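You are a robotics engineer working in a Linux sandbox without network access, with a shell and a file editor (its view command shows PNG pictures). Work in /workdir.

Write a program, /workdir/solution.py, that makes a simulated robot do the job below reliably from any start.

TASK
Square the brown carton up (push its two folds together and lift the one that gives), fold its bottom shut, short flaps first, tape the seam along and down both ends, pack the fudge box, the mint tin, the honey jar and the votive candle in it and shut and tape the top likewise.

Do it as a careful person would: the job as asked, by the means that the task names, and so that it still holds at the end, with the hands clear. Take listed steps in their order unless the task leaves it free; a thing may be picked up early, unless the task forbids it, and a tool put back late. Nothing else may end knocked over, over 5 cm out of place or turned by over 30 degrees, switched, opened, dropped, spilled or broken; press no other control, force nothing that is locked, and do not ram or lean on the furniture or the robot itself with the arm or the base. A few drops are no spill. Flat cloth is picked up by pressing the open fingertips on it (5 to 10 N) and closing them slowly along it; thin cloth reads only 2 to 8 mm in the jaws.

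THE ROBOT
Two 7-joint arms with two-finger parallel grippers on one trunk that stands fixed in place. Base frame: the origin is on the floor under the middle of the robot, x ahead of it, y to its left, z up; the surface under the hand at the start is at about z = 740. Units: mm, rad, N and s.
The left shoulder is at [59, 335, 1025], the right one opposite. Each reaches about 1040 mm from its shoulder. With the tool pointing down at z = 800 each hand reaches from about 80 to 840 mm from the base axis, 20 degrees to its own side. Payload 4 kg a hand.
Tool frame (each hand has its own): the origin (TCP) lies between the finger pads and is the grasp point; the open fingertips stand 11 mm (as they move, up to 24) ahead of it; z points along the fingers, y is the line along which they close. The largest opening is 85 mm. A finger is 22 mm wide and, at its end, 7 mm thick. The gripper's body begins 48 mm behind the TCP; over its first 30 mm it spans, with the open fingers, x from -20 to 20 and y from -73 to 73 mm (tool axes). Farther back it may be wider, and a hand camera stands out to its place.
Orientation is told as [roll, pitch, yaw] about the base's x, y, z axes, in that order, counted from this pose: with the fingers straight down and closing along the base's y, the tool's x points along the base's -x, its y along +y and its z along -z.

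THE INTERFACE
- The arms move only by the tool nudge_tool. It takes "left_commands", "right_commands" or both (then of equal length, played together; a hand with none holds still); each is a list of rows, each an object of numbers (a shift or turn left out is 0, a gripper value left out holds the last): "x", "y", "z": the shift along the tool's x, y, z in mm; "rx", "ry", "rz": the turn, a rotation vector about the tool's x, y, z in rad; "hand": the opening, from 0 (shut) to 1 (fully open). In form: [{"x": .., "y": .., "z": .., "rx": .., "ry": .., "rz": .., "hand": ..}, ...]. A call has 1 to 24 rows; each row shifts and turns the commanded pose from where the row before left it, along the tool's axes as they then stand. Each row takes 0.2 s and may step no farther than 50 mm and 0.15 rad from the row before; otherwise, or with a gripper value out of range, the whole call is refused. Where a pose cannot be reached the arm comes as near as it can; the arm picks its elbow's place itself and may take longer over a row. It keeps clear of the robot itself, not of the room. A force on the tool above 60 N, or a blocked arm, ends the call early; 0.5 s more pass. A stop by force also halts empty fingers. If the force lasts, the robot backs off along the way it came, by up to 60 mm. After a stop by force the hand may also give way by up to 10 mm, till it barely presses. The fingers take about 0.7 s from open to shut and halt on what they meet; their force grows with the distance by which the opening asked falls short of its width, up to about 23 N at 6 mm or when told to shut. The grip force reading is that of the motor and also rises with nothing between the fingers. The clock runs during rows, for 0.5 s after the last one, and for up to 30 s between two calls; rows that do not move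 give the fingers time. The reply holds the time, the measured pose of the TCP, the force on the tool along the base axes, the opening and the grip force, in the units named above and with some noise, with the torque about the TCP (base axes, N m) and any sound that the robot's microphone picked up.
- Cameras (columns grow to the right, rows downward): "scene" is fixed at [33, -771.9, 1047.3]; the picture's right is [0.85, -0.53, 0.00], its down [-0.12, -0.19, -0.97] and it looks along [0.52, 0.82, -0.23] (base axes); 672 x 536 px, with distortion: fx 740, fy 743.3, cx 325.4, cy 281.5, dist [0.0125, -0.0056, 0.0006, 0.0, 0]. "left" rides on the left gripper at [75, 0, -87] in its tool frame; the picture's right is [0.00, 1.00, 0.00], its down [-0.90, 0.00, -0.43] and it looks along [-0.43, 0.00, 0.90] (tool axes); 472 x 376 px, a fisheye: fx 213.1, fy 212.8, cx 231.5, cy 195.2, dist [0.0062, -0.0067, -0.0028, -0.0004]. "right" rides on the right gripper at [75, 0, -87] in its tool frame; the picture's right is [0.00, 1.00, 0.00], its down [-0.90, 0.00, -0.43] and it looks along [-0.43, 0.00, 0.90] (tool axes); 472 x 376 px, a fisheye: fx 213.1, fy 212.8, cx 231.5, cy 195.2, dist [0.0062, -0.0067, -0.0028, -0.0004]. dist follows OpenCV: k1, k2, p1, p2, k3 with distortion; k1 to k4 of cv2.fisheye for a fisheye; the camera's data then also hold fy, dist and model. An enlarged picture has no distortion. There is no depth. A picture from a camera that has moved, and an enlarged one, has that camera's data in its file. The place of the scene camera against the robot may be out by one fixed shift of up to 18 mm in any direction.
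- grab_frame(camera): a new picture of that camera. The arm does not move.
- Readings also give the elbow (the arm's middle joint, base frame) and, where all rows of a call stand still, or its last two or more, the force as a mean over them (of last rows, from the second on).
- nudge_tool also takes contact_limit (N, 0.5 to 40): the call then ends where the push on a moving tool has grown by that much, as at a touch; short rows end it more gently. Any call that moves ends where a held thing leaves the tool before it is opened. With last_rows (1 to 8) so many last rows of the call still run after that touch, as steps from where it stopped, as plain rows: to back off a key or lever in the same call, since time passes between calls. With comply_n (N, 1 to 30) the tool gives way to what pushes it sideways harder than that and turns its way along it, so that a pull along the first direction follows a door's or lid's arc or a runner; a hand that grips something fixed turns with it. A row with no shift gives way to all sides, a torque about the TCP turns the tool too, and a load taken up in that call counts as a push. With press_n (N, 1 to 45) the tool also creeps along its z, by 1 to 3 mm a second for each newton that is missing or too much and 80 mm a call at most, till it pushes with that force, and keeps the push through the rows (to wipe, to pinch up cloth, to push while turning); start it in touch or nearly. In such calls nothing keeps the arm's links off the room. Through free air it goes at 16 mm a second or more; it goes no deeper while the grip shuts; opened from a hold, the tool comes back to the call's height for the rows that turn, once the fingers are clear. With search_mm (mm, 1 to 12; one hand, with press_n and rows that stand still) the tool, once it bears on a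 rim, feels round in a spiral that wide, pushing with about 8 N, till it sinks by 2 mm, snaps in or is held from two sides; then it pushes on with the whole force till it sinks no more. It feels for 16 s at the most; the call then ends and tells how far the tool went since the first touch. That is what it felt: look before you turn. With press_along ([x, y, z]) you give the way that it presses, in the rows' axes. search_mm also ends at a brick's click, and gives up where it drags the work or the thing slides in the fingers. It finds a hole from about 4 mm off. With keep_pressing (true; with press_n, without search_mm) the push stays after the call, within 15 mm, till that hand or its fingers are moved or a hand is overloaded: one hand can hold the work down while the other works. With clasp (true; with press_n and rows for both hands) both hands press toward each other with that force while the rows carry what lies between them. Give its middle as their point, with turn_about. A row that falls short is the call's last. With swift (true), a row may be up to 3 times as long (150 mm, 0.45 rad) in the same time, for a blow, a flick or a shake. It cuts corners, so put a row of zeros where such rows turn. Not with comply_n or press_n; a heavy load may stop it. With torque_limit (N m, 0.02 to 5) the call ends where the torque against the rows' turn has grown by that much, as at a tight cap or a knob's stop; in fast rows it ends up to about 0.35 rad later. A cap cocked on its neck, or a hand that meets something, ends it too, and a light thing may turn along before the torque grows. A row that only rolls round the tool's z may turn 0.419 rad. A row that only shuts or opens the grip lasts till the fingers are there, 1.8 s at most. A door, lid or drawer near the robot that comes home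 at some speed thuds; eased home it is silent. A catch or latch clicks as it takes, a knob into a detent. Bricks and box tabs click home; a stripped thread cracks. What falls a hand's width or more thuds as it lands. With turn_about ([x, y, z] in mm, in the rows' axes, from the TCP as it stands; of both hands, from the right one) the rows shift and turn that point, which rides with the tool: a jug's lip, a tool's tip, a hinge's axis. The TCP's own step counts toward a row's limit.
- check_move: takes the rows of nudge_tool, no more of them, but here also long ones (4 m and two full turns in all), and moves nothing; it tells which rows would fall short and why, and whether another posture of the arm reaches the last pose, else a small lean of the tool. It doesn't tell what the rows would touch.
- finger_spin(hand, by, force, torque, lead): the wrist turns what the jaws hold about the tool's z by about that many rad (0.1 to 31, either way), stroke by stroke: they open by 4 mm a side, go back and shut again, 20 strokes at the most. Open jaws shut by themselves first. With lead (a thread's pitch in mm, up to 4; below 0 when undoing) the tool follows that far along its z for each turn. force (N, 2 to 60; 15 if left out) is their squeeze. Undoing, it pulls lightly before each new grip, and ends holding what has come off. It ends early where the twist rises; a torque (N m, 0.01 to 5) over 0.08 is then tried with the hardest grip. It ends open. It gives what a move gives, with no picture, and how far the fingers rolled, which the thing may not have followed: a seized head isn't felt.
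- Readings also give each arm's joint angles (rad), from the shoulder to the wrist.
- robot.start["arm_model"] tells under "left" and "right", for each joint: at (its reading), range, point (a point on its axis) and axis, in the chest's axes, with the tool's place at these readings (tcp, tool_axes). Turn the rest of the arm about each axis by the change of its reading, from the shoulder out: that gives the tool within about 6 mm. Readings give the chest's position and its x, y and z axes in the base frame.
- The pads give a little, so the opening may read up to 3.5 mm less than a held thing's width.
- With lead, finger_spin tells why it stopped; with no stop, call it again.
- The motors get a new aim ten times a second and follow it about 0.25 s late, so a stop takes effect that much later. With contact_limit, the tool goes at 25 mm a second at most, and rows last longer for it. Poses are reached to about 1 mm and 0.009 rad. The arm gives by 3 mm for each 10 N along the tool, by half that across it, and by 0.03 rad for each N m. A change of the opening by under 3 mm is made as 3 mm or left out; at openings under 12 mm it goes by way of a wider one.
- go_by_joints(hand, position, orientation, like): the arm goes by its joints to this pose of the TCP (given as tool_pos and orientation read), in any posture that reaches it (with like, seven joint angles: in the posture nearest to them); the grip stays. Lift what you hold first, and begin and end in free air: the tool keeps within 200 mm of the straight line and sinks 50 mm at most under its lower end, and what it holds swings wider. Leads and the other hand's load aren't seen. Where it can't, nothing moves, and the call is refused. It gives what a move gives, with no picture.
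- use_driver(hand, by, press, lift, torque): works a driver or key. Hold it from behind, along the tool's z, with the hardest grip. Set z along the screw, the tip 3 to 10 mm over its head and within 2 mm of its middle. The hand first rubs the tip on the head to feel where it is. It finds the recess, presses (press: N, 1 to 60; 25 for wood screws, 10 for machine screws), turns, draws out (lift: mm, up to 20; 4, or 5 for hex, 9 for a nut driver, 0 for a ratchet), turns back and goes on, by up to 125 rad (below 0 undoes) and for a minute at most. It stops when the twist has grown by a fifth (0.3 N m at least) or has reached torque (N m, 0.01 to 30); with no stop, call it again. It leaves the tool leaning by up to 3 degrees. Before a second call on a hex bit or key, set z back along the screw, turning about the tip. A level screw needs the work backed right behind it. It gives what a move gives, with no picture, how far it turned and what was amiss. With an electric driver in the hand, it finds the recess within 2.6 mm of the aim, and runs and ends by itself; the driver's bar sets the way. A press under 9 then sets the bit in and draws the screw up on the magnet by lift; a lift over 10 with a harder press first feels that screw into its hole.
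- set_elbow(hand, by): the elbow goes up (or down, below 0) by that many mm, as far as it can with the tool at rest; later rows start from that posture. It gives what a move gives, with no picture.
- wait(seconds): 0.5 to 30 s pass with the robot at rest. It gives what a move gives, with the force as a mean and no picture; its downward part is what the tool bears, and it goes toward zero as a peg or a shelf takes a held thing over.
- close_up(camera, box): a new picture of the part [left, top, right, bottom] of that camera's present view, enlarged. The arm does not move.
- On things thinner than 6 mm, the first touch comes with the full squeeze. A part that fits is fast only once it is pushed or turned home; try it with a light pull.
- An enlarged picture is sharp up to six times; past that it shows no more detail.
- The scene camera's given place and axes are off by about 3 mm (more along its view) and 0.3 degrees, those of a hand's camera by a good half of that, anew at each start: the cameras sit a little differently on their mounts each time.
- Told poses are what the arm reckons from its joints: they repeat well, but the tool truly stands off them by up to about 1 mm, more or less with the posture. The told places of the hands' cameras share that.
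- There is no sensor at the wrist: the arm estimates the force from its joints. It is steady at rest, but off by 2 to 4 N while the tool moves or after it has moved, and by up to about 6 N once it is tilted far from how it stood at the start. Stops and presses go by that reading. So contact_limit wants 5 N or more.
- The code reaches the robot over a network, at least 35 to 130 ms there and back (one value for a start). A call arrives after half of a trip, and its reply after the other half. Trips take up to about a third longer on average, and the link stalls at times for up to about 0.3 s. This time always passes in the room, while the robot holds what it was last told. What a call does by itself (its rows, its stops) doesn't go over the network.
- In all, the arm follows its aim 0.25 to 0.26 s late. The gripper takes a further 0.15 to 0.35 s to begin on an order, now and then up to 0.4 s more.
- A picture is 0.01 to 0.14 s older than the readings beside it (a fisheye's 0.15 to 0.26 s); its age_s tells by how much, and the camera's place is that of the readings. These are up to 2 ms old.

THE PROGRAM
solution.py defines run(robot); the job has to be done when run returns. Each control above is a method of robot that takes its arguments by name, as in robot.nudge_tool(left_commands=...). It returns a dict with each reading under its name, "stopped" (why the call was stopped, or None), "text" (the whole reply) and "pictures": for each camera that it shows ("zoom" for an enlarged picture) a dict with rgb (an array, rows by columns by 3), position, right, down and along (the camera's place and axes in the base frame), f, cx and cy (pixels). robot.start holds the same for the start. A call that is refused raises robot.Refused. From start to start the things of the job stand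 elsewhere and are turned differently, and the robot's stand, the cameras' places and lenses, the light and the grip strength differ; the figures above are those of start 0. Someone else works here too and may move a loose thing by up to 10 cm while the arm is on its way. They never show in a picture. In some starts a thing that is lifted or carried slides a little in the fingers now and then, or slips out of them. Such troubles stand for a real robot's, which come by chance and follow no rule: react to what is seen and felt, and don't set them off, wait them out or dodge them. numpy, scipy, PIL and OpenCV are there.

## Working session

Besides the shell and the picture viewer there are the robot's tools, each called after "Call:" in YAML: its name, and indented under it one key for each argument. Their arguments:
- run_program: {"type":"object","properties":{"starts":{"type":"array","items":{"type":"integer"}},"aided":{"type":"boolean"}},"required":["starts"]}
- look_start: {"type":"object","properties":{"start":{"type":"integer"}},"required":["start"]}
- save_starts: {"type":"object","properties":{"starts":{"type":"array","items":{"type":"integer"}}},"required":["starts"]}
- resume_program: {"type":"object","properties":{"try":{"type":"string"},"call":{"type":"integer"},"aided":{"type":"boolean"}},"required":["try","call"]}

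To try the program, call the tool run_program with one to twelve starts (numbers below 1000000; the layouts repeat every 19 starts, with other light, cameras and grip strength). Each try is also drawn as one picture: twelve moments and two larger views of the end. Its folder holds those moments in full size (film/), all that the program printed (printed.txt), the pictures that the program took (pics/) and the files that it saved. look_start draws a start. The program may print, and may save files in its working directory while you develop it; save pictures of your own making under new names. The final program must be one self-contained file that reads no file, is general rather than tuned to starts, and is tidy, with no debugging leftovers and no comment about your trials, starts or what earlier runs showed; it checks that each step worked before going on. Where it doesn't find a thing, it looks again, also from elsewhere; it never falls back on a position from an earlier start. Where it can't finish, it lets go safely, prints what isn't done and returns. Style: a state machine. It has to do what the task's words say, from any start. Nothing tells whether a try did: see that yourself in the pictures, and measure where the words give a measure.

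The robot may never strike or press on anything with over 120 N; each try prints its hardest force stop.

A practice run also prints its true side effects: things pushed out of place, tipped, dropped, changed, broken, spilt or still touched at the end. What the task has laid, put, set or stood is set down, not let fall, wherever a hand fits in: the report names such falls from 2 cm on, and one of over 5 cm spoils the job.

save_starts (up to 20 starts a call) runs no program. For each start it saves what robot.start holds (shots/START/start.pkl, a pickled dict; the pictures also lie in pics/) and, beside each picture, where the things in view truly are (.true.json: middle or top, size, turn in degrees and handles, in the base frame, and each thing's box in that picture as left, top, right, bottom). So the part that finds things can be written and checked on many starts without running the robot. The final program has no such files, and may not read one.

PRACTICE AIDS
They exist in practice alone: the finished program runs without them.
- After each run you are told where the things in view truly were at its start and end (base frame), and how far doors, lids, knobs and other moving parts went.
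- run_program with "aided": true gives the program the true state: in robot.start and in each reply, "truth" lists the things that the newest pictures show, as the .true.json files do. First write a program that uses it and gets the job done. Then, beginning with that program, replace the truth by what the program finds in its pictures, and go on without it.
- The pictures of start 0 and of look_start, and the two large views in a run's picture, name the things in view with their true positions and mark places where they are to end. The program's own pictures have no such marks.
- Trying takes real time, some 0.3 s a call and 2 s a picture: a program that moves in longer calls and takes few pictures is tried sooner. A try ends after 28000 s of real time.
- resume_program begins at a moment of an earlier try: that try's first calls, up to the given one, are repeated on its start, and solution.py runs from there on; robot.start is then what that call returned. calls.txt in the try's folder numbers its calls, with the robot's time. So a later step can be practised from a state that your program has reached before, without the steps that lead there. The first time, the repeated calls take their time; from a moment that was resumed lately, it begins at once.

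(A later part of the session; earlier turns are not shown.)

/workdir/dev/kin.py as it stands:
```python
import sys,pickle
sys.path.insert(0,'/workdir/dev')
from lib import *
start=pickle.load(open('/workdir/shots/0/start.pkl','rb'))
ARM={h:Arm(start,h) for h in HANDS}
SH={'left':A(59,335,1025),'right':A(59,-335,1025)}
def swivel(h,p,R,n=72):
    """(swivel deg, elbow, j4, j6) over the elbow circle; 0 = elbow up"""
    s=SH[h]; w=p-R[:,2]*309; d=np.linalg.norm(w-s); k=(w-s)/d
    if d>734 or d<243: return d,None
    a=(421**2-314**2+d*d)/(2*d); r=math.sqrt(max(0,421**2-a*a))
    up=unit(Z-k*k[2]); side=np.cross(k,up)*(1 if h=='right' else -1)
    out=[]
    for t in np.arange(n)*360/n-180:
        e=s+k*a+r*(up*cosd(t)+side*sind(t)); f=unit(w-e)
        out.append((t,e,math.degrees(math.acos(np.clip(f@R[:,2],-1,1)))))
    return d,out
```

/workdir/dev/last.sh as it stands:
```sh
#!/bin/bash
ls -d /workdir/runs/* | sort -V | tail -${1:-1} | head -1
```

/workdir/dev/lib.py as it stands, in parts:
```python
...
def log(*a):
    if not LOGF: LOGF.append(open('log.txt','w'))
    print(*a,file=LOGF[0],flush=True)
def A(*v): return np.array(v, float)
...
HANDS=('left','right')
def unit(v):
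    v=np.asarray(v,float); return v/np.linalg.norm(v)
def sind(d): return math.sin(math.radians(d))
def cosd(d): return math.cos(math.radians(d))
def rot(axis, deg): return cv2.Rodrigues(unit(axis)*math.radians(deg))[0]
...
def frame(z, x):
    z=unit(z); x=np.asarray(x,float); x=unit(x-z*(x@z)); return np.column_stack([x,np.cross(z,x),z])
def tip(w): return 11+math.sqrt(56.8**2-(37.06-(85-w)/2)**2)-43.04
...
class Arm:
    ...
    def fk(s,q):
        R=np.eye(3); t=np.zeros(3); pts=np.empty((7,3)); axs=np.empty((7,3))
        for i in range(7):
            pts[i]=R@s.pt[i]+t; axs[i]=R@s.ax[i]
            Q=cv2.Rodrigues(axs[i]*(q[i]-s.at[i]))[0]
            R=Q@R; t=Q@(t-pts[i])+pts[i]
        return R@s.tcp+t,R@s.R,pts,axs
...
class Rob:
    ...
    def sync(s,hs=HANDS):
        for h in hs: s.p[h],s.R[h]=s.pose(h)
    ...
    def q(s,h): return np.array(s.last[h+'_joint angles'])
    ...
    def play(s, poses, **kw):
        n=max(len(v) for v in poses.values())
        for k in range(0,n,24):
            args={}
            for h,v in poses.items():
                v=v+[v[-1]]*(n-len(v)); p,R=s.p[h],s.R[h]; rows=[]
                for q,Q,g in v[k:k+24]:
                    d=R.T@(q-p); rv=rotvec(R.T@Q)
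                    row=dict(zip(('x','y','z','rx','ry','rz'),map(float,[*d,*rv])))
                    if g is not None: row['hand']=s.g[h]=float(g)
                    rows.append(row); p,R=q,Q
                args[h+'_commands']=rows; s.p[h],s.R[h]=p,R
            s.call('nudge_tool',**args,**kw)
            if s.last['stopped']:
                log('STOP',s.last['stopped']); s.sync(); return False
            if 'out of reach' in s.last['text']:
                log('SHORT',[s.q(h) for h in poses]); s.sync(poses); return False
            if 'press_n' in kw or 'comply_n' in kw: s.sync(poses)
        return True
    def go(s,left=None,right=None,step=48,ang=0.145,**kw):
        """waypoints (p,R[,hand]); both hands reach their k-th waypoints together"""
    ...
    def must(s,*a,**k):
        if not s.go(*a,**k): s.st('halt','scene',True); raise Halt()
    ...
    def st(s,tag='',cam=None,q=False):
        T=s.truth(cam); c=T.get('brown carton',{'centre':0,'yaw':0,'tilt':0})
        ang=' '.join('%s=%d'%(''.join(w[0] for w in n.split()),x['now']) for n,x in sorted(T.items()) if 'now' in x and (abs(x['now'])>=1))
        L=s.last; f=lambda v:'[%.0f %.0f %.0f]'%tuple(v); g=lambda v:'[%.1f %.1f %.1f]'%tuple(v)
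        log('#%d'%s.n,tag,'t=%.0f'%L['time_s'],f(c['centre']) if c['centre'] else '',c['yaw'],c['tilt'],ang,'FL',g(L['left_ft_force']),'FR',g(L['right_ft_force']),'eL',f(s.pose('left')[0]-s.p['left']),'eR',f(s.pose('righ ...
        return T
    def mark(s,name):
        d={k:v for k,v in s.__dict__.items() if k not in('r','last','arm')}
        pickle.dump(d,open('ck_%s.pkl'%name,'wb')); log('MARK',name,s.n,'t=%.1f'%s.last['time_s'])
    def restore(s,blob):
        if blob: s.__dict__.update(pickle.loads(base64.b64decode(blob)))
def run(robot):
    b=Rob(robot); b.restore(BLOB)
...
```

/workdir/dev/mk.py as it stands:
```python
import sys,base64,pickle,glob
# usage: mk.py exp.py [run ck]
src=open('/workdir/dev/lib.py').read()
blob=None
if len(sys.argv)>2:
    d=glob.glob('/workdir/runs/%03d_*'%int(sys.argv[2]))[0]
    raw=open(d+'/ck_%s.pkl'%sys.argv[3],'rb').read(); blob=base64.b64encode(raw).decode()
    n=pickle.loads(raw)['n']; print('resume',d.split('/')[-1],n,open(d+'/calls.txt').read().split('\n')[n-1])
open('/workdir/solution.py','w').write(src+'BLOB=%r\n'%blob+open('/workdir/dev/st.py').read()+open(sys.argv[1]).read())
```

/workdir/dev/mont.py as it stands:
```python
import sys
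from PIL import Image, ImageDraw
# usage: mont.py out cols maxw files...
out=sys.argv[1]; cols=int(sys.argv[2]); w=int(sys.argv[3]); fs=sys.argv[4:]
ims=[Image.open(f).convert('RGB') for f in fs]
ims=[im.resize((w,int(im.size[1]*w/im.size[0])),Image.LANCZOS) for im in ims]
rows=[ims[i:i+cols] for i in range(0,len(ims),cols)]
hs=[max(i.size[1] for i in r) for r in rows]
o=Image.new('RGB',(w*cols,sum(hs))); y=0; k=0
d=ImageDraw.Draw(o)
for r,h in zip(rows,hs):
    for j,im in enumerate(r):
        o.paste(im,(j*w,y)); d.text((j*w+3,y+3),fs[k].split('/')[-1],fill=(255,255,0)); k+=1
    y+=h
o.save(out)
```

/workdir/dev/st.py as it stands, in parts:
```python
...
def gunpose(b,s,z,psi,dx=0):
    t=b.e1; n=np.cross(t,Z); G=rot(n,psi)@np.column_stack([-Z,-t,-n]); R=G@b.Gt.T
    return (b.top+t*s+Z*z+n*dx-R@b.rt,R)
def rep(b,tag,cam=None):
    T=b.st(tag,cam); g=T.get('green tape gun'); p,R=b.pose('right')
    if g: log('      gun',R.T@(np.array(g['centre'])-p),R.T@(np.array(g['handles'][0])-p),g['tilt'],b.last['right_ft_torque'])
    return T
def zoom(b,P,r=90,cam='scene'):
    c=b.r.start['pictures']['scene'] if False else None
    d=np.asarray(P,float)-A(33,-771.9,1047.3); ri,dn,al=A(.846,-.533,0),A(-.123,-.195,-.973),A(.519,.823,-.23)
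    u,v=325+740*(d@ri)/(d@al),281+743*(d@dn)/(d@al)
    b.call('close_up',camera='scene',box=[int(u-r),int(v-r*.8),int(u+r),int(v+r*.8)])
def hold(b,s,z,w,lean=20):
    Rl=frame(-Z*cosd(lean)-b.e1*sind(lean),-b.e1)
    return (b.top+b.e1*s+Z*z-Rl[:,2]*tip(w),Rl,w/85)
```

```bash
cd /workdir; D=$(dev/last.sh); cat $D/log.txt | cut -c1-230; python3 dev/mont.py pics/m.png 3 520 $(ls $D/pics/*.png | tail -7 | grep -v -m6 xxx)
```

```text
#70 yawed t=151 [361 -171 866] -89.0 90 bb=50 bt=1 bw=91 fb=51 lb=88 lw=88 rb=90 rw=88 FL [1.0 0.9 -0.7] FR [-1.1 0.1 -2.7] eL [1 -0 -0] eR [-0 1 -0] g 62/0 22/23
      gun [ 39.86 -17.29  42.6 ] [-25.63   0.13 -24.05] 46 [0.03, -0.4, -0.07]
#73 near t=156 [361 -171 866] -89.0 90 bb=50 bt=1 bw=91 fb=51 lb=88 lw=88 rb=90 rw=88 FL [1.1 0.9 -0.2] FR [6.5 -0.5 -4.7] eL [1 -0 -0] eR [1 1 -0] g 62/0 22/22
      gun [ 40.65 -17.58  42.83] [-25.     0.44 -24.56] 91 [-0.52, -0.43, 0.87]
[-0.97  1.03  0.34  1.85 -1.29  1.75 -1.56] [ 0.55  0.58 -0.43  1.14  0.02  1.19  0.66]
#74 roof t=157 [361 -171 866] -89.0 90 bb=50 bt=1 bw=91 fb=51 lb=88 lw=88 rb=90 rw=88 FL [0.9 1.6 -0.5] FR [6.3 -0.6 -4.8] eL [1 -1 -0] eR [1 1 -0] g 62/0 22/23 [ 0.53  0.62 -0.43  1.32  0.03  0.96  0.68] [-0.97  1.03  0.34  1.85 
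#76 h1 t=160 [361 -171 866] -89.0 90 bb=63 bt=1 bw=91 fb=63 lb=88 lw=88 rb=90 rw=88 FL [1.0 1.5 2.2] FR [6.4 -0.6 -4.8] eL [0 -0 0] eR [1 1 -0] g 45/1 22/23
#78 h2 t=162 [361 -171 866] -89.0 90 bb=79 bt=1 bw=91 fb=79 lb=89 lw=88 rb=90 rw=88 FL [0.8 1.5 3.5] FR [6.4 -0.6 -4.8] eL [1 -0 2] eR [1 1 -0] g 25/2 22/23
#80 h3 t=163 [362 -170 866] -89.0 90 bb=90 bt=2 bw=91 fb=90 lb=90 lw=88 rb=90 rw=88 FL [-0.1 5.0 20.6] FR [6.3 -0.6 -4.7] eL [2 -1 13] eR [1 1 -0] g 26/1 22/22
#81 pic t=163 [362 -170 866] -89.0 90 bb=90 bw=91 fb=90 lb=90 rb=90 rw=88 FL [-0.1 5.0 20.6] FR [6.3 -0.6 -4.7] eL [2 -1 13] eR [1 1 -0] g 26/1 22/22
#83 at wall t=164 [363 -171 866] -89.0 90 bb=90 bw=91 fb=90 lb=90 rb=90 rw=88 FL [-0.2 4.8 20.7] FR [4.9 -3.1 -4.5] eL [2 -1 13] eR [0 1 0] g 26/2 22/23
      gun [ 40.1  -17.09  43.1 ] [-25.39  -0.1  -24.1 ] 91 [-0.24, -0.27, 0.93]
MARK hold 83 t=164.1
#84 s 130 t=165 [363 -171 866] -89.0 90 bb=90 bw=91 fb=90 lb=90 rb=90 rw=88 FL [-0.1 4.9 20.8] FR [4.4 -1.6 -5.7] eL [2 -1 13] eR [1 1 0] g 26/2 22/23
      gun [ 40.01 -17.32  42.86] [-24.68  -0.13 -23.79] 91 [-0.18, -0.49, 0.77]
   TXT heard: rip
#85 s 126 t=166 [363 -170 866] -89.0 90 bb=90 bw=91 fb=90 lb=90 rb=90 rw=88 FL [0.1 5.1 20.7] FR [4.1 -7.1 -4.7] eL [2 -1 13] eR [-0 -1 -1] g 26/2 22/23
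      gun [ 40.63 -17.2   42.79] [-25.18   0.68 -24.49] 91 [-0.23, -0.4, 0.92]
#86 s 122 t=166 [363 -170 866] -89.0 90 bb=90 bw=91 fb=90 lb=90 rb=90 rw=88 FL [0.1 5.1 20.7] FR [4.0 -12.2 -3.8] eL [2 -1 13] eR [-1 -5 -0] g 26/2 22/23
      gun [ 40.19 -17.53  42.95] [-25.3    0.09 -24.77] 91 [-0.41, -0.47, 0.92]
#87 s 118 t=167 [363 -169 866] -89.0 90 bb=90 bw=91 fb=90 lb=90 rb=90 rw=88 FL [0.0 7.1 20.9] FR [6.5 -16.5 -2.2] eL [3 1 13] eR [-1 -8 -1] g 26/3 22/23
      gun [ 39.96 -17.02  43.06] [-25.07   0.47 -23.87] 91 [-0.56, -0.29, 1.11]
#88 s 114 t=168 [364 -167 866] -89.0 90 bb=90 bw=91 fb=90 lb=90 rb=90 rw=88 FL [0.2 9.3 21.4] FR [5.0 -19.8 -0.5] eL [3 2 13] eR [-1 -9 -0] g 26/3 22/23
      gun [ 40.13 -17.18  42.68] [-25.17  -0.02 -24.08] 91 [-0.73, -0.13, 1.0]
#90 z -38 t=169 [364 -167 866] -89.0 90 bb=90 bw=91 fb=90 lb=90 rb=90 rw=88 FL [0.0 9.3 21.4] FR [3.9 -17.5 -5.1] eL [3 2 13] eR [0 -9 -2] g 26/3 22/23
      gun [ 40.24 -17.63  42.82] [-25.16   0.23 -23.67] 92 [-1.03, -0.32, 0.58]
   TXT heard: rip
#91 z -30 t=170 [364 -167 866] -89.0 90 bb=90 bw=91 fb=90 lb=90 rb=90 rw=88 FL [0.0 9.4 21.4] FR [2.9 -14.2 -8.5] eL [3 2 13] eR [-1 -9 -2] g 26/3 22/23
      gun [ 40.22 -18.03  42.73] [-25.13   0.72 -24.24] 92 [-0.95, -0.73, 0.27]
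#92 z -20 t=171 [364 -167 866] -89.0 90 bb=90 bw=91 fb=90 lb=90 rb=90 rw=88 FL [0.1 9.2 21.3] FR [4.7 -15.6 -7.1] eL [3 2 13] eR [-1 -8 -1] g 26/2 22/23
      gun [ 40.15 -18.33  42.53] [-25.19   0.3  -24.47] 92 [-0.88, -0.64, 0.79]
#93 z -10 t=172 [364 -167 866] -89.0 90 bb=90 bw=91 fb=90 lb=90 rb=90 rw=88 FL [0.1 9.3 21.4] FR [2.9 -17.6 -7.5] eL [3 3 13] eR [-0 -8 -1] g 26/3 23/23
      gun [ 39.93 -18.37  42.4 ] [-25.23   0.39 -24.75] 93 [-0.74, -0.62, 0.79]
MARK wall 94 t=171.6
   TXT heard: rip
#95 s 122 t=172 [364 -167 866] -89.0 90 bb=90 bw=91 fb=90 lb=90 rb=90 rw=88 FL [0.0 8.8 21.3] FR [4.3 -4.9 -5.4] eL [3 2 13] eR [-0 -1 -0] g 26/2 22/23
      gun [ 40.07 -18.4   42.29] [-25.35   0.26 -24.51] 93 [-0.67, -0.39, 0.65]
#96 s 130 t=173 [364 -167 866] -89.0 90 bb=90 bw=91 fb=90 lb=90 rb=90 rw=88 FL [0.0 8.8 21.5] FR [5.0 -0.6 -4.6] eL [3 2 13] eR [1 1 -0] g 26/2 22/22
      gun [ 39.82 -17.94  42.06] [-25.16   0.61 -24.56] 92 [-0.33, -0.45, 0.78]
#97 s 140 t=174 [364 -167 866] -89.0 90 bb=90 bw=91 fb=90 lb=90 rb=90 rw=88 FL [0.0 8.6 21.3] FR [4.9 0.9 -4.7] eL [3 2 13] eR [-0 1 -0] g 26/3 22/23
      gun [ 39.75 -17.88  43.27] [-25.9    0.48 -24.03] 92 [-0.28, -0.13, 0.47]
#98 s 155 t=175 [364 -167 866] -89.0 90 bb=90 bw=91 fb=90 lb=90 rb=90 rw=88 FL [0.0 8.6 21.4] FR [3.7 -0.9 -5.2] eL [3 2 13] eR [0 2 -1] g 26/2 22/23
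      gun [ 40.16 -18.13  42.38] [-24.82   0.42 -24.25] 92 [-0.4, -0.43, 0.66]
#100 pic t=175 [364 -167 866] -89.0 90 bb=90 bw=91 fb=90 lb=90 rb=90 rw=88 FL [0.0 8.6 21.4] FR [3.7 -0.9 -5.2] eL [3 2 13] eR [0 2 -1] g 26/2 22/23
```

View /workdir/pics/m.png

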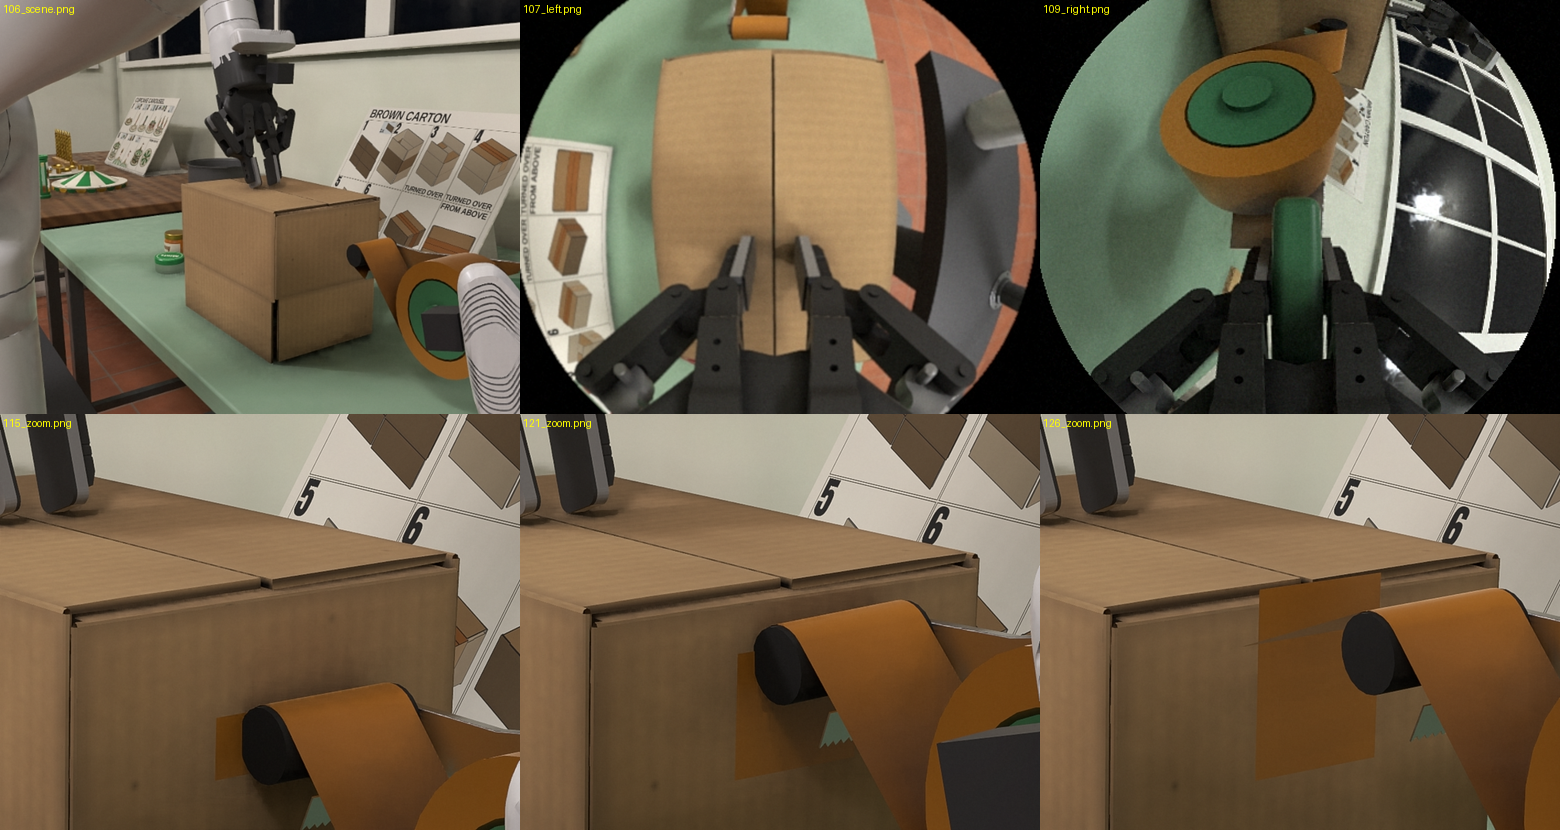

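```bash
cd /workdir; D=$(dev/last.sh); ls $D/pics | grep png | tr '\n' ' '; python3 - <<'EOF'
from PIL import Image
D='/workdir/runs/036_start0/'
a=Image.open(D+'pics/126_zoom.png'); print(a.size)
b=Image.open(D+'pics/127_right.png').crop((160,0,340,110)).resize((900,550),Image.LANCZOS)
o=Image.new('RGB',(a.size[0]+900,max(550,a.size[1]))); o.paste(a,(0,0)); o.paste(b,(a.size[0],0)); o.save('/workdir/pics/m.png')
EOF
```

```text
091_right.png 094_right.png 098_right.png 106_scene.png 107_left.png 109_right.png 115_zoom.png 121_zoom.png 126_zoom.png 127_right.png (672, 538)
```

View /workdir/pics/m.png

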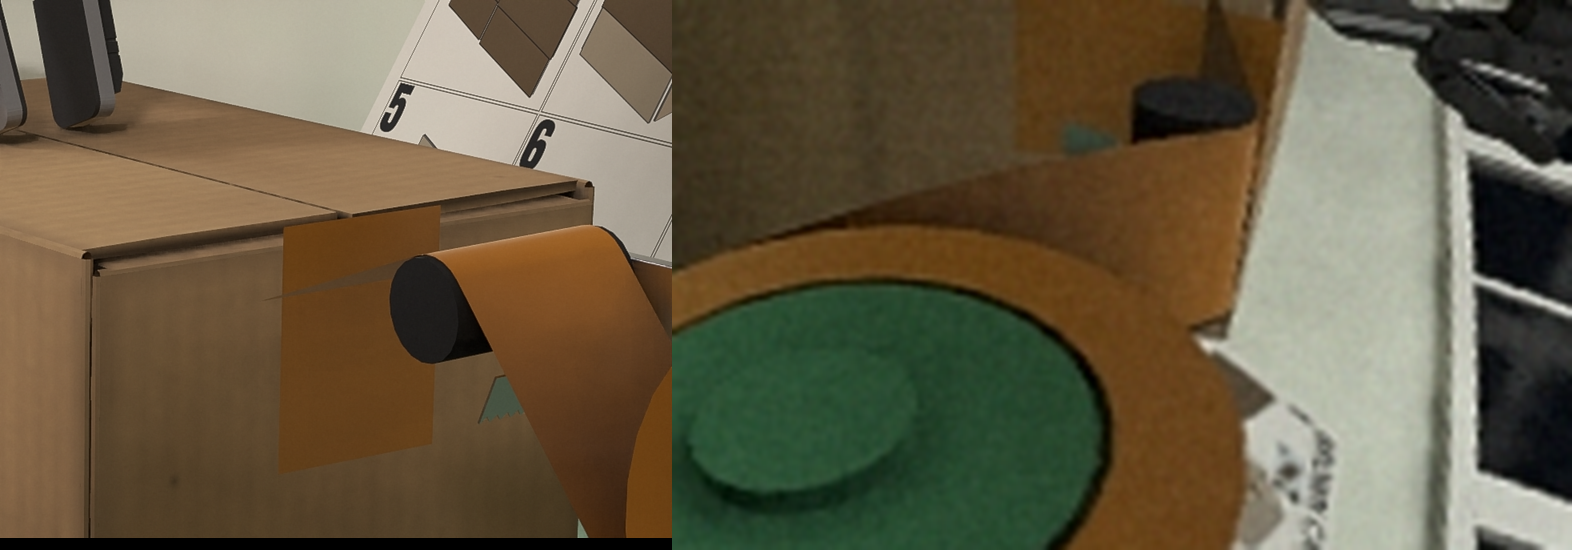

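```bash
cd /workdir; cat > dev/e3.py <<'EOF'
def main(b):
    b.top=A(441,-167,920); b.e1=unit(A(-0.02,1,0)); t=b.e1; n=np.cross(t,Z)
    u=A(cosd(45.8),0,sind(45.8)); b.Gt=np.column_stack([u,-Y,np.cross(u,-Y)]); b.rt=A(40.1,-17.3,42.8)+141*u+50*Y
    G=lambda s,z,psi:gunpose(b,s,z,psi,5)
    b.must(right=[G(-121,-4,70)],step=6); rep(b,'edge0')
    for a,psi in ((30,60),(60,45),(90,30)):
        b.must(right=[G(-113.5-7*cosd(a),7*sind(a),psi)],step=15,ang=0.1); rep(b,'a %d'%a)
    b.must(right=[G(-90,6,25),G(-55,6,20)],step=12); rep(b,'s -55','scene'); b.st('pic','left')
    zoom(b,b.top-t*100)
    Rl=frame(-Z*0.87-n*0.42-t*0.25,n)
    Lp=lambda z:(b.top+t*10+n*56+Z*z-Rl[:,2]*tip(0),Rl,0)
    b.must(left=[hold(b,20,25,26),hold(b,50,60,26)]); rep(b,'left off','scene')
    b.must(left=[Lp(50),Lp(12)]); b.must(left=[Lp(-2)],step=6); rep(b,'brace','scene'); log(b.q('left'),b.last['left_elbow'])
    b.mark('brace')
    for s,psi in ((0,15),(50,5),(100,-10)):
        b.must(right=[G(s,6,psi)],step=14); rep(b,'s %d'%s)
    log(b.q('right'),b.last['right_elbow']); b.st('pic','scene'); b.st('pic','left')
    b.mark('end')
    b.must(right=[G(113,7,-25)],step=14,ang=0.1); rep(b,'e0')
    for a,psi in ((30,-35),(60,-45),(90,-55)):
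        b.must(right=[G(113.5+8*sind(a),8*cosd(a),psi)],step=15,ang=0.1); rep(b,'a %d'%a)
    for z in (-15,-30,-45):
        b.must(right=[G(122,z,-55)],step=8); rep(b,'z %d'%z)
    log(b.q('right'),b.last['right_elbow']); b.st('pic','scene'); b.st('pic','right'); b.mark('low')
    for psi in (-45,-38,-32,-26,-20):
        b.must(right=[G(125+max(0,psi+38)*0.4,-45,psi)],step=15,ang=0.06); rep(b,'psi %d'%psi)
        if 'snap' in b.last['text']: break
    b.must(right=[G(180,-30,-30)]); b.st('pic','right')
EOF
python3 dev/mk.py dev/e3.py 36 wall
```

```text
resume 036_start0 94 94 171.7 s close_up
```

Call:
resume_program:
  try: "036_start0"
  call: 94
  aided: true

```text
start 0: the program ran to its end; ended at 181 s after 10 calls; force stops 0; side effects: favor gun is still touched; picture: runs/037_start0/film.png
truly, at the start (base frame, mm): brown carton middle [431.0, -118.0, 742.0], turned -86.0 degrees; fudge box middle [534.0, 71.0, 755.0], turned -25.0 degrees; brown carton inside top [386.0, -121.0, 818.0], turned -86.0 degrees; mint tin middle [408.0, 101.0, 752.0], turned 139.0 degrees; honey jar middle [459.0, 184.0, 761.0], turned -97.0 degrees; votive candle middle [539.0, 175.0, 759.0], turned -90.0 degrees; brown carton back top flap middle [530.0, -261.0, 751.0], turned to 0.0 degrees (shut 90.0, open 0.0); brown carton back wall middle [442.0, -268.0, 751.0], turned to 178.0 degrees (shut 90.0, open 0.0); brown carton right top flap middle [529.0, -296.0, 744.0], turned to -0.0 degrees (shut 90.0, open 0.0); brown carton right wall middle [444.0, -303.0, 744.0], turned to 2.0 degrees (shut 90.0, open 0.0); brown carton front top flap middle [519.0, -112.0, 742.0], turned to 0.0 degrees (shut 90.0, open 0.0); brown carton left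 top flap middle [513.0, -77.0, 748.0], turned to 0.0 degrees (shut 90.0, open 0.0); brown carton left wall middle [428.0, -83.0, 748.0], turned to 2.0 degrees (shut 90.0, open 0.0); brown carton back bottom flap middle [353.0, -274.0, 751.0], turned to 0.0 degrees (shut 90.0, open 0.0); brown carton right bottom flap middle [360.0, -309.0, 744.0], turned to -0.0 degrees (shut 90.0, open 0.0); brown carton front bottom flap middle [342.0, -125.0, 742.0], turned to 0.0 degrees (shut 90.0, open 0.0)
truly, at the end (base frame, mm): brown carton middle [363.0, -168.0, 866.0], turned -89.0 degrees; brown carton inside top [440.0, -166.0, 911.0], turned -89.0 degrees; mint tin middle [408.0, 101.0, 752.0], turned 139.0 degrees; honey jar middle [459.0, 184.0, 761.0], turned -97.0 degrees; votive candle middle [539.0, 175.0, 759.0], turned -90.0 degrees; green tape gun middle [448.0, -314.0, 1043.0], turned 92.0 degrees; brown carton left bottom flap middle [438.0, -94.0, 913.0], turned to 90.4 degrees (shut 90.0, open 0.0); brown carton front bottom flap middle [401.0, -167.0, 917.0], turned to 90.3 degrees (shut 90.0, open 0.0); brown carton back bottom flap middle [479.0, -168.0, 917.0], turned to 90.3 degrees (shut 90.0, open 0.0); brown carton right bottom flap middle [443.0, -241.0, 913.0], turned to 90.7 degrees (shut 90.0, open 0.0); brown carton back wall middle [517.0, -167.0, 866.0], turned to 91.4 degrees (shut 90.0, open 0.0); brown carton right wall middle [443.0, -279.0, 866.0], turned to 88.6 degrees (shut 90.0, open 0.0); brown carton front top flap middle [363.0, -168.0, 778.0], turned to -0.2 degrees (shut 90.0, open 0.0); brown carton right top flap middle [442.0, -279.0, 782.0], turned to -0.0 degrees (shut 90.0, open 0.0); leaflet middle [821.0, -63.0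, 873.0], turned -97.0 degrees
truly, parts that move: brown carton back top flap turns from 90 (shut) to 0 (open) degrees: 0 at the start, 0 to 2.1 on the way, 2.1 at the end; brown carton back wall turns from 90 (shut) to 0 (open) degrees: 178 at the start, 91.3 to 178 on the way, 91.4 at the end; brown carton right top flap turns from 90 (shut) to 0 (open) degrees: -0 at the start, -0 to -0 on the way, -0 at the end; brown carton right wall turns from 90 (shut) to 0 (open) degrees: 2 at the start, 2 to 88.7 on the way, 88.6 at the end; brown carton front top flap turns from 90 (shut) to 0 (open) degrees: 0 at the start, -0.8 to 0.9 on the way, -0.2 at the end; brown carton left top flap turns from 90 (shut) to 0 (open) degrees: 0 at the start, 0 to 0 on the way, -0 at the end; brown carton left wall turns from 90 (shut) to 0 (open) degrees: 2 at the start, 2 to 88.7 on the way, 88.6 at the end; brown carton back bottom flap turns from 90 (shut) to 0 (open) degrees: 0 at the start, 0 to 90.4 on the way, 90.3 at the end
```

```bash
cd /workdir; D=$(dev/last.sh); cat $D/log.txt | sed 's/ bw=[0-9]*//; s/ [lr][wb]=[0-9]*//g' | cut -c1-200; python3 dev/mont.py pics/m.png 3 520 $(ls $D/pics/*.png | tail -9)
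```

```text
   TXT heard: rip
#95 edge0 t=173 [364 -167 866] -89.0 90 bb=90 fb=90 FL [0.0 9.0 21.3] FR [4.0 -8.8 -6.3] eL [4 2 13] eR [0 -4 -0] g 26/2 23/23
      gun [ 40.1  -18.55  42.47] [-24.93   0.67 -23.89] 92 [-0.65, -0.47, 0.59]
   TXT heard: rip
#96 a 30 t=174 [364 -167 866] -89.0 90 bb=90 fb=90 FL [0.3 8.0 20.4] FR [3.6 -2.3 -2.4] eL [4 2 13] eR [-1 -0 1] g 26/3 22/23
      gun [ 40.19 -17.94  43.04] [-25.21   0.55 -24.3 ] 91 [0.09, -0.46, 0.59]
#97 a 60 t=176 [364 -167 866] -89.0 90 bb=90 fb=90 FL [0.3 8.5 20.3] FR [3.1 -4.0 -3.5] eL [4 2 13] eR [-0 1 1] g 26/2 22/23
      gun [ 39.67 -17.56  42.33] [-24.79   0.06 -23.86] 90 [0.18, -0.34, 0.65]
#98 a 90 t=177 [364 -167 866] -89.0 90 bb=90 fb=90 FL [0.2 8.5 20.1] FR [1.9 -1.1 -3.2] eL [4 2 13] eR [-0 1 1] g 26/2 22/23
      gun [ 40.57 -17.48  42.41] [-25.02   0.12 -23.91] 90 [0.39, -0.4, 0.45]
   TXT heard: rip, rip
#100 s -55 t=180 [364 -168 866] -89.0 90 bb=90 fb=90 FL [0.3 8.2 20.1] FR [1.6 -1.3 1.2] eL [4 2 13] eR [-1 2 2] g 26/2 22/22
      gun [ 39.95 -17.05  42.32] [-25.14   0.   -24.36] 90 [0.54, -0.33, 0.3]
#101 pic t=180 [364 -168 866] -89.0 90 bb=90 fb=90 FL [0.3 8.2 20.1] FR [1.6 -1.3 1.2] eL [4 2 13] eR [-1 2 2] g 26/2 22/22
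   TXT stopped in row 2 (left hand): the held thing left the tool; the commanded pose is now the measured one
STOP stopped in row 2 (left hand): the held thing left the tool; the commanded pose is now the measured one
#104 halt t=181 [363 -168 866] -89.0 90 bb=90 bt=2 fb=90 FL [0.6 0.7 -0.9] FR [4.3 -1.9 -5.1] eL [0 0 0] eR [0 0 0] g 27/0 22/23 [ 0.45  0.56 -0.46  1.36  0.01  1.01  0.73] [-0.35 -0.24  0.06  2.22 -0
HALT
```

View /workdir/pics/m.png

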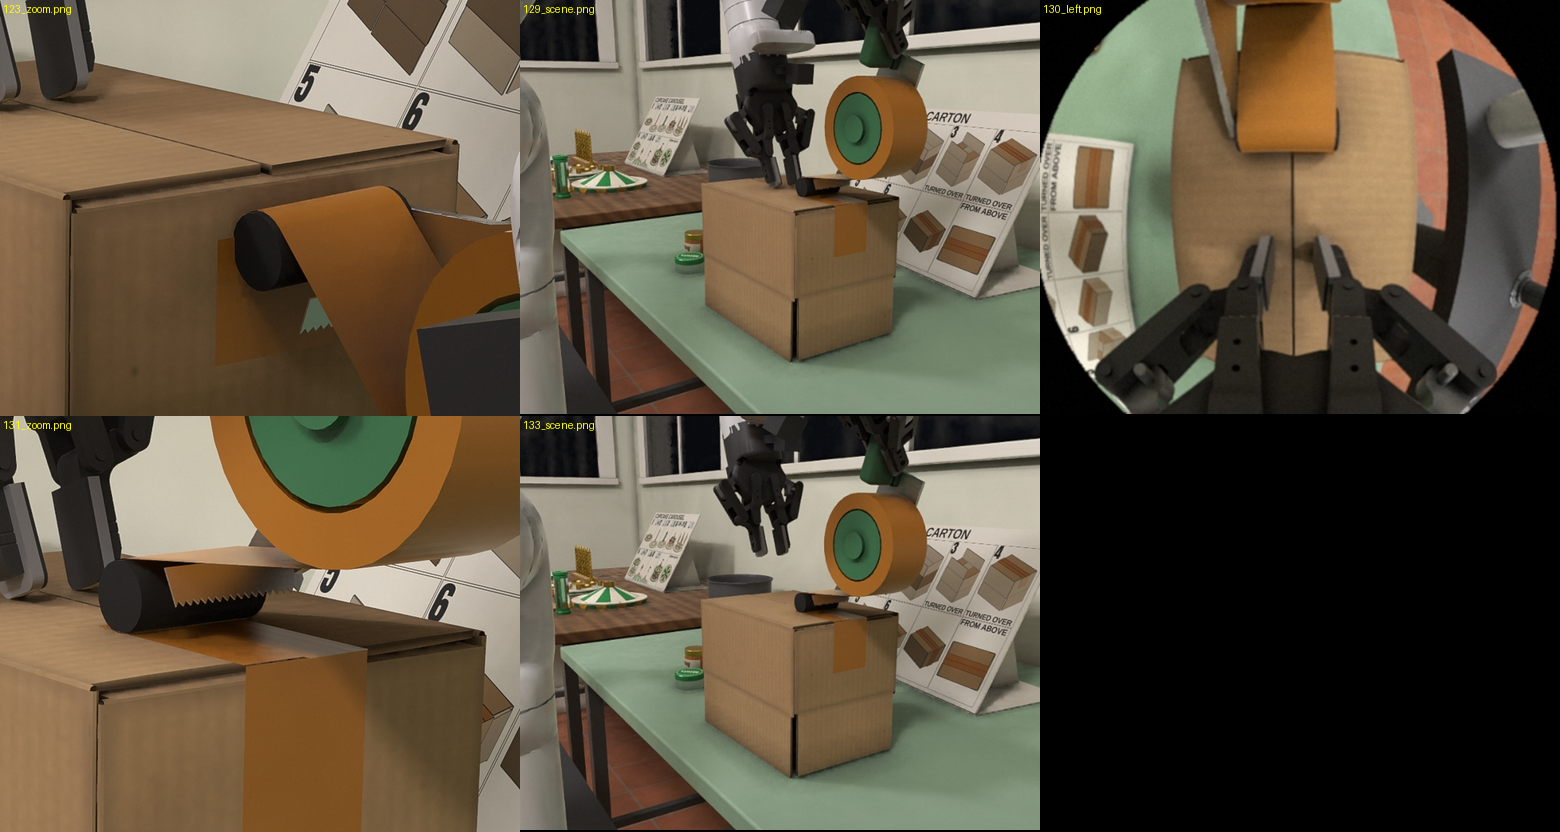

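```bash
cd /workdir; python3 - <<'EOF'
s=open('dev/lib.py').read()
s=s.replace("""            if s.last['stopped']:
""","""            if s.last['stopped'] and 'left the tool' in s.last['stopped']:
                j=k+int(s.last['stopped'].split('row ')[1].split()[0]); keep={h:(s.p[h],s.R[h]) for h in HANDS}; s.sync()
                return s.go(**{h:poses[h][min(j,len(poses[h])-1):] if h in poses else [keep[h]] for h in HANDS},**kw)
            if s.last['stopped']:
""")
s=s.replace("""        if blob: s.__dict__.update(pickle.loads(base64.b64decode(blob)))""","""        if blob: s.__dict__.update(pickle.loads(base64.b64decode(blob)))
        if CALL: s.n=CALL; s.sync()""")
open('dev/lib.py','w').write(s)
s=open('dev/mk.py').read()
s=s.replace("src+'BLOB=%r\\n'%blob","src+'BLOB=%r\\nCALL=%r\\n'%(blob,int(sys.argv[4]) if len(sys.argv)>4 else None)")
open('dev/mk.py','w').write(s)
s=open('dev/e3.py').read()
a=s.index("    b.must(right=[G(-121"); e=s.index("    Rl=frame")
s=s[:a]+"    b.must(right=[G(-55,6,20)])\n"+s[e:]
s=s.replace("b.must(left=[hold(b,20,25,26),hold(b,50,60,26)])","b.must(left=[hold(b,50,60,26)])")
open('dev/e3.py','w').write(s)
EOF
python3 dev/mk.py dev/e3.py 36 wall 104
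```

```text
resume 036_start0 94 94 171.7 s close_up
```

Call:
resume_program:
  try: "037_start0"
  call: 104
  aided: true

```text
start 0: the program ran to its end; ended at 196 s after 10 calls; force stops 0; side effects: favor carton back bottom is still touched; favor gun is still touched; picture: runs/038_start0/film.png
truly, at the start (base frame, mm): brown carton middle [431.0, -118.0, 742.0], turned -86.0 degrees; fudge box middle [534.0, 71.0, 755.0], turned -25.0 degrees; brown carton inside top [386.0, -121.0, 818.0], turned -86.0 degrees; mint tin middle [408.0, 101.0, 752.0], turned 139.0 degrees; honey jar middle [459.0, 184.0, 761.0], turned -97.0 degrees; votive candle middle [539.0, 175.0, 759.0], turned -90.0 degrees; brown carton back top flap middle [530.0, -261.0, 751.0], turned to 0.0 degrees (shut 90.0, open 0.0); brown carton back wall middle [442.0, -268.0, 751.0], turned to 178.0 degrees (shut 90.0, open 0.0); brown carton right top flap middle [529.0, -296.0, 744.0], turned to -0.0 degrees (shut 90.0, open 0.0); brown carton right wall middle [444.0, -303.0, 744.0], turned to 2.0 degrees (shut 90.0, open 0.0); brown carton front top flap middle [519.0, -112.0, 742.0], turned to 0.0 degrees (shut 90.0, open 0.0); brown carton left top flap middle [513.0, -77.0, 748.0], turned to 0.0 degrees (shut 90.0, open 0.0); brown carton left wall middle [428.0, -83.0, 748.0], turned to 2.0 degrees (shut 90.0, open 0.0); brown carton back bottom flap middle [353.0, -274.0, 751.0], turned to 0.0 degrees (shut 90.0, open 0.0); brown carton right bottom flap middle [360.0, -309.0, 744.0], turned to -0.0 degrees (shut 90.0, open 0.0); brown carton front bottom flap middle [342.0, -125.0, 742.0], turned to 0.0 degrees (shut 90.0, open 0.0)
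truly, at the end (base frame, mm): brown carton middle [363.0, -167.0, 866.0], turned -89.0 degrees; fudge box middle [534.0, 71.0, 755.0], turned -25.0 degrees; brown carton inside top [440.0, -166.0, 911.0], turned -89.0 degrees; mint tin middle [408.0, 101.0, 752.0], turned 139.0 degrees; honey jar middle [459.0, 184.0, 761.0], turned -97.0 degrees; votive candle middle [539.0, 175.0, 759.0], turned -90.0 degrees; brown carton back bottom flap middle [479.0, -168.0, 917.0], turned to 90.3 degrees (shut 90.0, open 0.0); brown carton back wall middle [517.0, -167.0, 866.0], turned to 91.4 degrees (shut 90.0, open 0.0); green tape gun middle [446.0, -135.0, 1074.0], turned -88.0 degrees; brown carton left bottom flap middle [438.0, -94.0, 913.0], turned to 90.2 degrees (shut 90.0, open 0.0); brown carton front bottom flap middle [401.0, -167.0, 917.0], turned to 90.3 degrees (shut 90.0, open 0.0); brown carton right bottom flap middle [442.0, -241.0, 913.0], turned to 90.7 degrees (shut 90.0, open 0.0); brown carton left wall middle [438.0, -56.0, 866.0], turned to 88.6 degrees (shut 90.0, open 0.0); brown carton right wall middle [443.0, -279.0, 866.0], turned to 88.6 degrees (shut 90.0, open 0.0); brown carton right top flap middle [442.0, -279.0, 782.0], turned to -0.0 degrees (shut 90.0, open 0.0); brown carton front top flap middle [363.0, -167.0, 778.0], turned to -0.0 degrees (shut 90.0, open 0.0)
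truly, parts that move: brown carton back top flap turns from 90 (shut) to 0 (open) degrees: 0 at the start, 0 to 0 on the way, 0 at the end; brown carton back wall turns from 90 (shut) to 0 (open) degrees: 178 at the start, 91.4 to 178 on the way, 91.4 at the end; brown carton right top flap turns from 90 (shut) to 0 (open) degrees: -0 at the start, -0 to -0 on the way, -0 at the end; brown carton right wall turns from 90 (shut) to 0 (open) degrees: 2 at the start, 2 to 88.6 on the way, 88.6 at the end; brown carton front top flap turns from 90 (shut) to 0 (open) degrees: 0 at the start, -0.8 to 0 on the way, -0 at the end; brown carton left top flap turns from 90 (shut) to 0 (open) degrees: 0 at the start, 0 to 0 on the way, 0 at the end; brown carton left wall turns from 90 (shut) to 0 (open) degrees: 2 at the start, 2 to 88.6 on the way, 88.6 at the end; brown carton back bottom flap turns from 90 (shut) to 0 (open) degrees: 0 at the start, 0 to 90.4 on the way, 90.3 at the end
```

```bash
cd /workdir; D=$(dev/last.sh); cat $D/log.txt | sed 's/ bw=[0-9]*//; s/ [lr][wb]=[0-9]*//g' | cut -c1-200; python3 dev/mont.py pics/m.png 3 520 $(ls $D/pics/*.png | tail -6)
```

```text
#107 left off t=183 [363 -168 866] -89.0 90 bb=90 fb=90 FL [1.0 0.1 -1.1] FR [2.3 0.6 0.8] eL [-0 -0 0] eR [0 0 3] g 27/0 22/22
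      gun [ 40.2  -17.05  42.29] [-25.36  -0.08 -23.69] 90 [0.59, -0.49, 0.34]
#110 brace t=190 [363 -168 866] -89.0 90 bb=90 fb=90 FL [1.5 1.9 5.8] FR [3.4 -1.0 1.3] eL [-0 0 5] eR [0 0 3] g 0/17 22/22
      gun [ 40.08 -16.97  42.46] [-24.76   0.03 -24.22] 90 [0.64, -0.42, 0.56]
[ 0.74  1.19  0.88  0.38 -1.26  1.95 -0.52] [355.0, 72.0, 1178.0]
MARK brace 110 t=190.2
   TXT heard: rip
#111 s 0 t=192 [363 -168 866] -89.0 90 bb=90 fb=90 FL [1.7 1.9 5.9] FR [1.8 -1.9 4.0] eL [-0 0 5] eR [0 0 4] g 0/17 22/23
      gun [ 40.55 -17.28  42.33] [-25.39   0.35 -24.22] 90 [0.72, -0.4, 0.39]
   TXT heard: rip
#112 s 50 t=194 [363 -167 866] -89.0 90 bb=90 fb=90 FL [1.8 1.7 5.2] FR [3.7 -1.9 6.6] eL [-0 0 5] eR [0 -1 4] g 0/17 22/23
      gun [ 40.21 -17.26  42.53] [-25.95  -0.11 -23.95] 90 [0.45, -0.01, 0.41]
   TXT right hand out of reach, approached as far as the arm can: row 5 (row 5: the arm would meet the robot's body; short by 11.0 mm and 0.035 rad)
   TXT heard: rip
SHORT [array([-1.03, -0.7 , -1.09,  1.91, -0.61,  0.81, -3.06])]
#114 halt t=196 [363 -167 866] -89.0 90 bb=90 fb=90 FL [1.5 1.9 5.6] FR [2.8 -1.3 11.4] eL [-0 0 5] eR [0 0 0] g 0/17 22/23 [ 0.74  1.19  0.88  0.38 -1.26  1.95 -0.52] [-1.03 -0.7  -1.09  1.91 -0.61  
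HALT
```

View /workdir/pics/m.png

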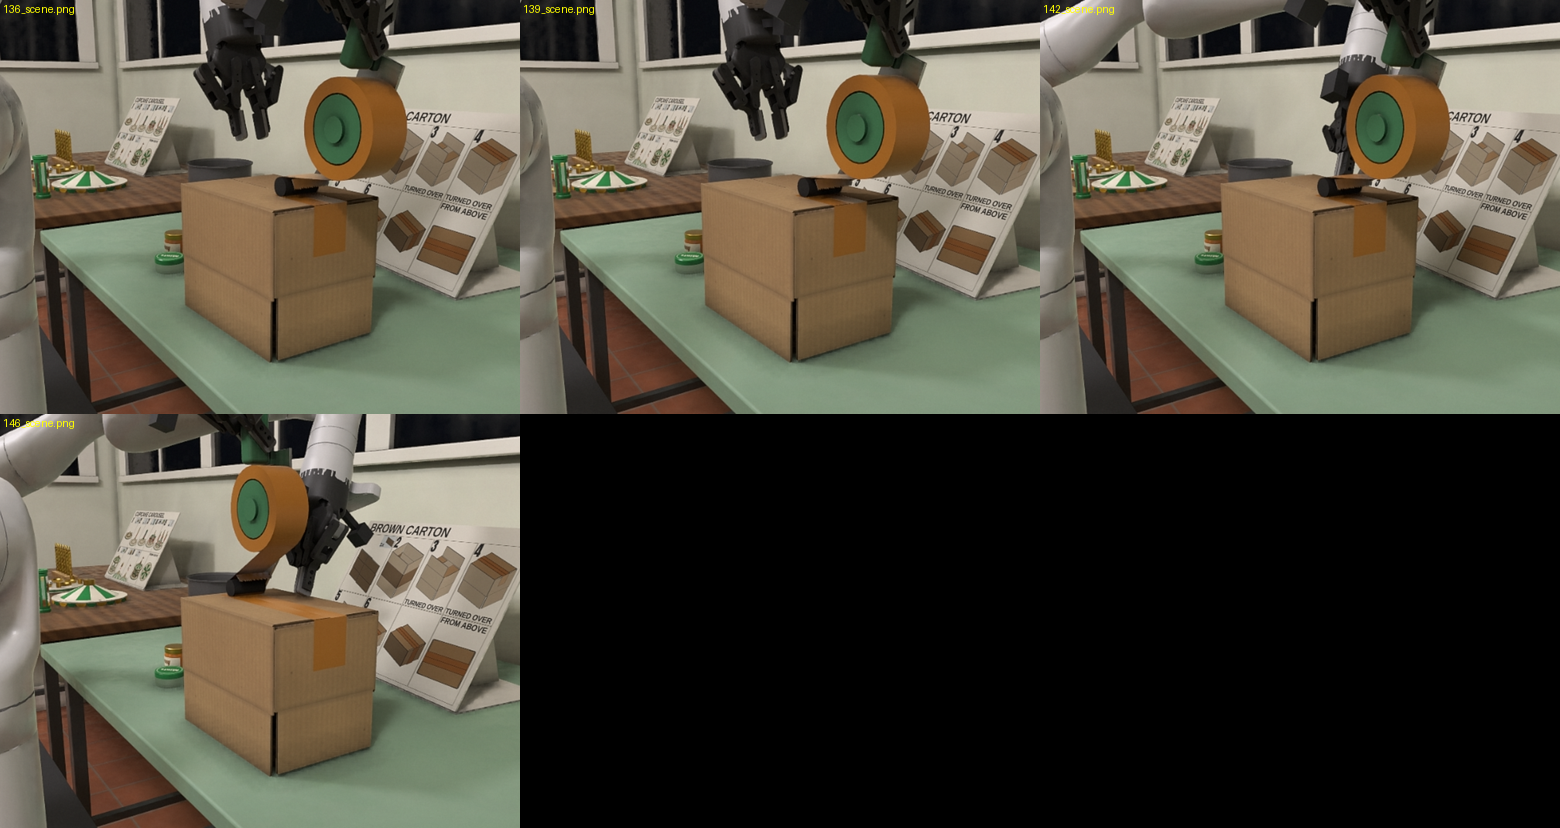

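```bash
cd /workdir; cat > /tmp/k1.py <<'EOF'
import sys; sys.path.insert(0,'/workdir/dev')
from kin import *
class B: pass
b=B(); b.top=A(441,-167,920); b.e1=Y
u=A(cosd(45.8),0,sind(45.8)); b.Gt=np.column_stack([u,-Y,np.cross(u,-Y)]); b.rt=A(40.1,-17.3,42.8)+141*u+50*Y
def gunpose(b,s,z,psi,dx=0):
    t=b.e1; n=np.cross(t,Z); G=rot(n,psi)@np.column_stack([-Z,-t,-n]); R=G@b.Gt.T
    return (b.top+t*s+Z*z+n*dx-R@b.rt,R)
a=ARM['right']
q=A(-1.03,-0.7,-1.09,1.91,-0.61,0.81,-3.06); print(a.fk(q)[2], a.fk(q)[0])
def j7(e,p,R):
    w=p-R[:,2]*309; f=R.T@(e-w); return math.degrees(math.atan2(f[1],f[0]))
pp,RR,pts,_=a.fk(q); print('inner dir in tool',j7(pts[3],pp,RR))
for s,z,psi in ((-126,-45,70),(-55,12,20),(50,12,5),(113,12,0),(160,-30,0),(150,-45,-20),(126,-45,-49)):
    p,R=gunpose(b,s,z,psi); d,o=swivel('right',p,R,24)
    print(s,psi,'d=%.0f'%d,p-R[:,2]*309)
    if o: print('   ',' | '.join('%d: j6 %d in %d'%(t,j6,j7(e,p,R)) for t,e,j6 in o if -46<t<121))
EOF
python3 /tmp/k1.py
```

```text
[[  59.93 -329.98  896.4 ]
 [  55.31 -332.74 1024.8 ]
 [ -19.99 -219.85 1185.75]
 [ -89.45  -98.48 1342.98]
 [ 119.04 -101.38 1344.84]
 [ 224.84 -105.3  1347.64]
 [ 343.36 -109.62 1229.5 ]] [ 443.96 -113.35 1129.2 ]
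inner dir in tool 3.260573198784079
-126 70 d=402 [ 224.49 -699.95  988.32]
    -45: j6 121 in 102 | -30: j6 107 in 99 | -15: j6 94 in 95 | 0: j6 80 in 90 | 15: j6 68 in 84 | 30: j6 56 in 75 | 45: j6 46 in 62 | 60: j6 39 in 44 | 75: j6 36 in 21 | 90: j6 40 in 0 | 105: j6 48 in -17 | 120: j6 58 in -28
-55 20 d=341 [ 224.49 -396.78 1316.58]
    -45: j6 78 in 68 | -30: j6 64 in 62 | -15: j6 51 in 54 | 0: j6 39 in 42 | 15: j6 30 in 22 | 30: j6 26 in -8 | 45: j6 30 in -38 | 60: j6 40 in -58 | 75: j6 52 in -69 | 90: j6 65 in -77 | 105: j6 79 in -83 | 120: j6 93 in -87
50 5 d=393 [ 224.49 -186.28 1348.71]
    -45: j6 38 in 2 | -30: j6 33 in -20 | -15: j6 35 in -45 | 0: j6 42 in -65 | 15: j6 52 in -79 | 30: j6 64 in -88 | 45: j6 77 in -94 | 60: j6 90 in -99 | 75: j6 104 in -103 | 90: j6 118 in -105 | 105: j6 133 in -107 | 120: j6 147 in -109
113 0 d=444 [ 224.49  -86.7  1353.17]
    -45: j6 41 in -24 | -30: j6 41 in -45 | -15: j6 46 in -63 | 0: j6 54 in -77 | 15: j6 65 in -87 | 30: j6 76 in -94 | 45: j6 89 in -99 | 60: j6 102 in -102 | 75: j6 116 in -104 | 90: j6 129 in -105 | 105: j6 143 in -104 | 120: j6 156 in -98
160 0 d=443 [ 224.49  -39.7  1311.17]
    -45: j6 37 in -32 | -30: j6 37 in -55 | -15: j6 43 in -74 | 0: j6 52 in -88 | 15: j6 63 in -97 | 30: j6 76 in -103 | 45: j6 89 in -107 | 60: j6 102 in -109 | 75: j6 115 in -110 | 90: j6 129 in -109 | 105: j6 142 in -106 | 120: j6 155 in -96
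150 -20 d=529 [ 224.49   96.32 1281.95]
    -45: j6 55 in -44 | -30: j6 58 in -58 | -15: j6 64 in -70 | 0: j6 73 in -79 | 15: j6 83 in -86 | 30: j6 93 in -91 | 45: j6 105 in -94 | 60: j6 117 in -95 | 75: j6 129 in -95 | 90: j6 140 in -91 | 105: j6 151 in -81 | 120: j6 159 in -59
126 -49 d=631 [ 224.49  255.4  1175.99]
    -45: j6 81 in -40 | -30: j6 85 in -48 | -15: j6 90 in -55 | 0: j6 97 in -61 | 15: j6 105 in -65 | 30: j6 113 in -68 | 45: j6 122 in -69 | 60: j6 131 in -68 | 75: j6 139 in -64 | 90: j6 146 in -55 | 105: j6 151 in -40 | 120: j6 151 in -22
```

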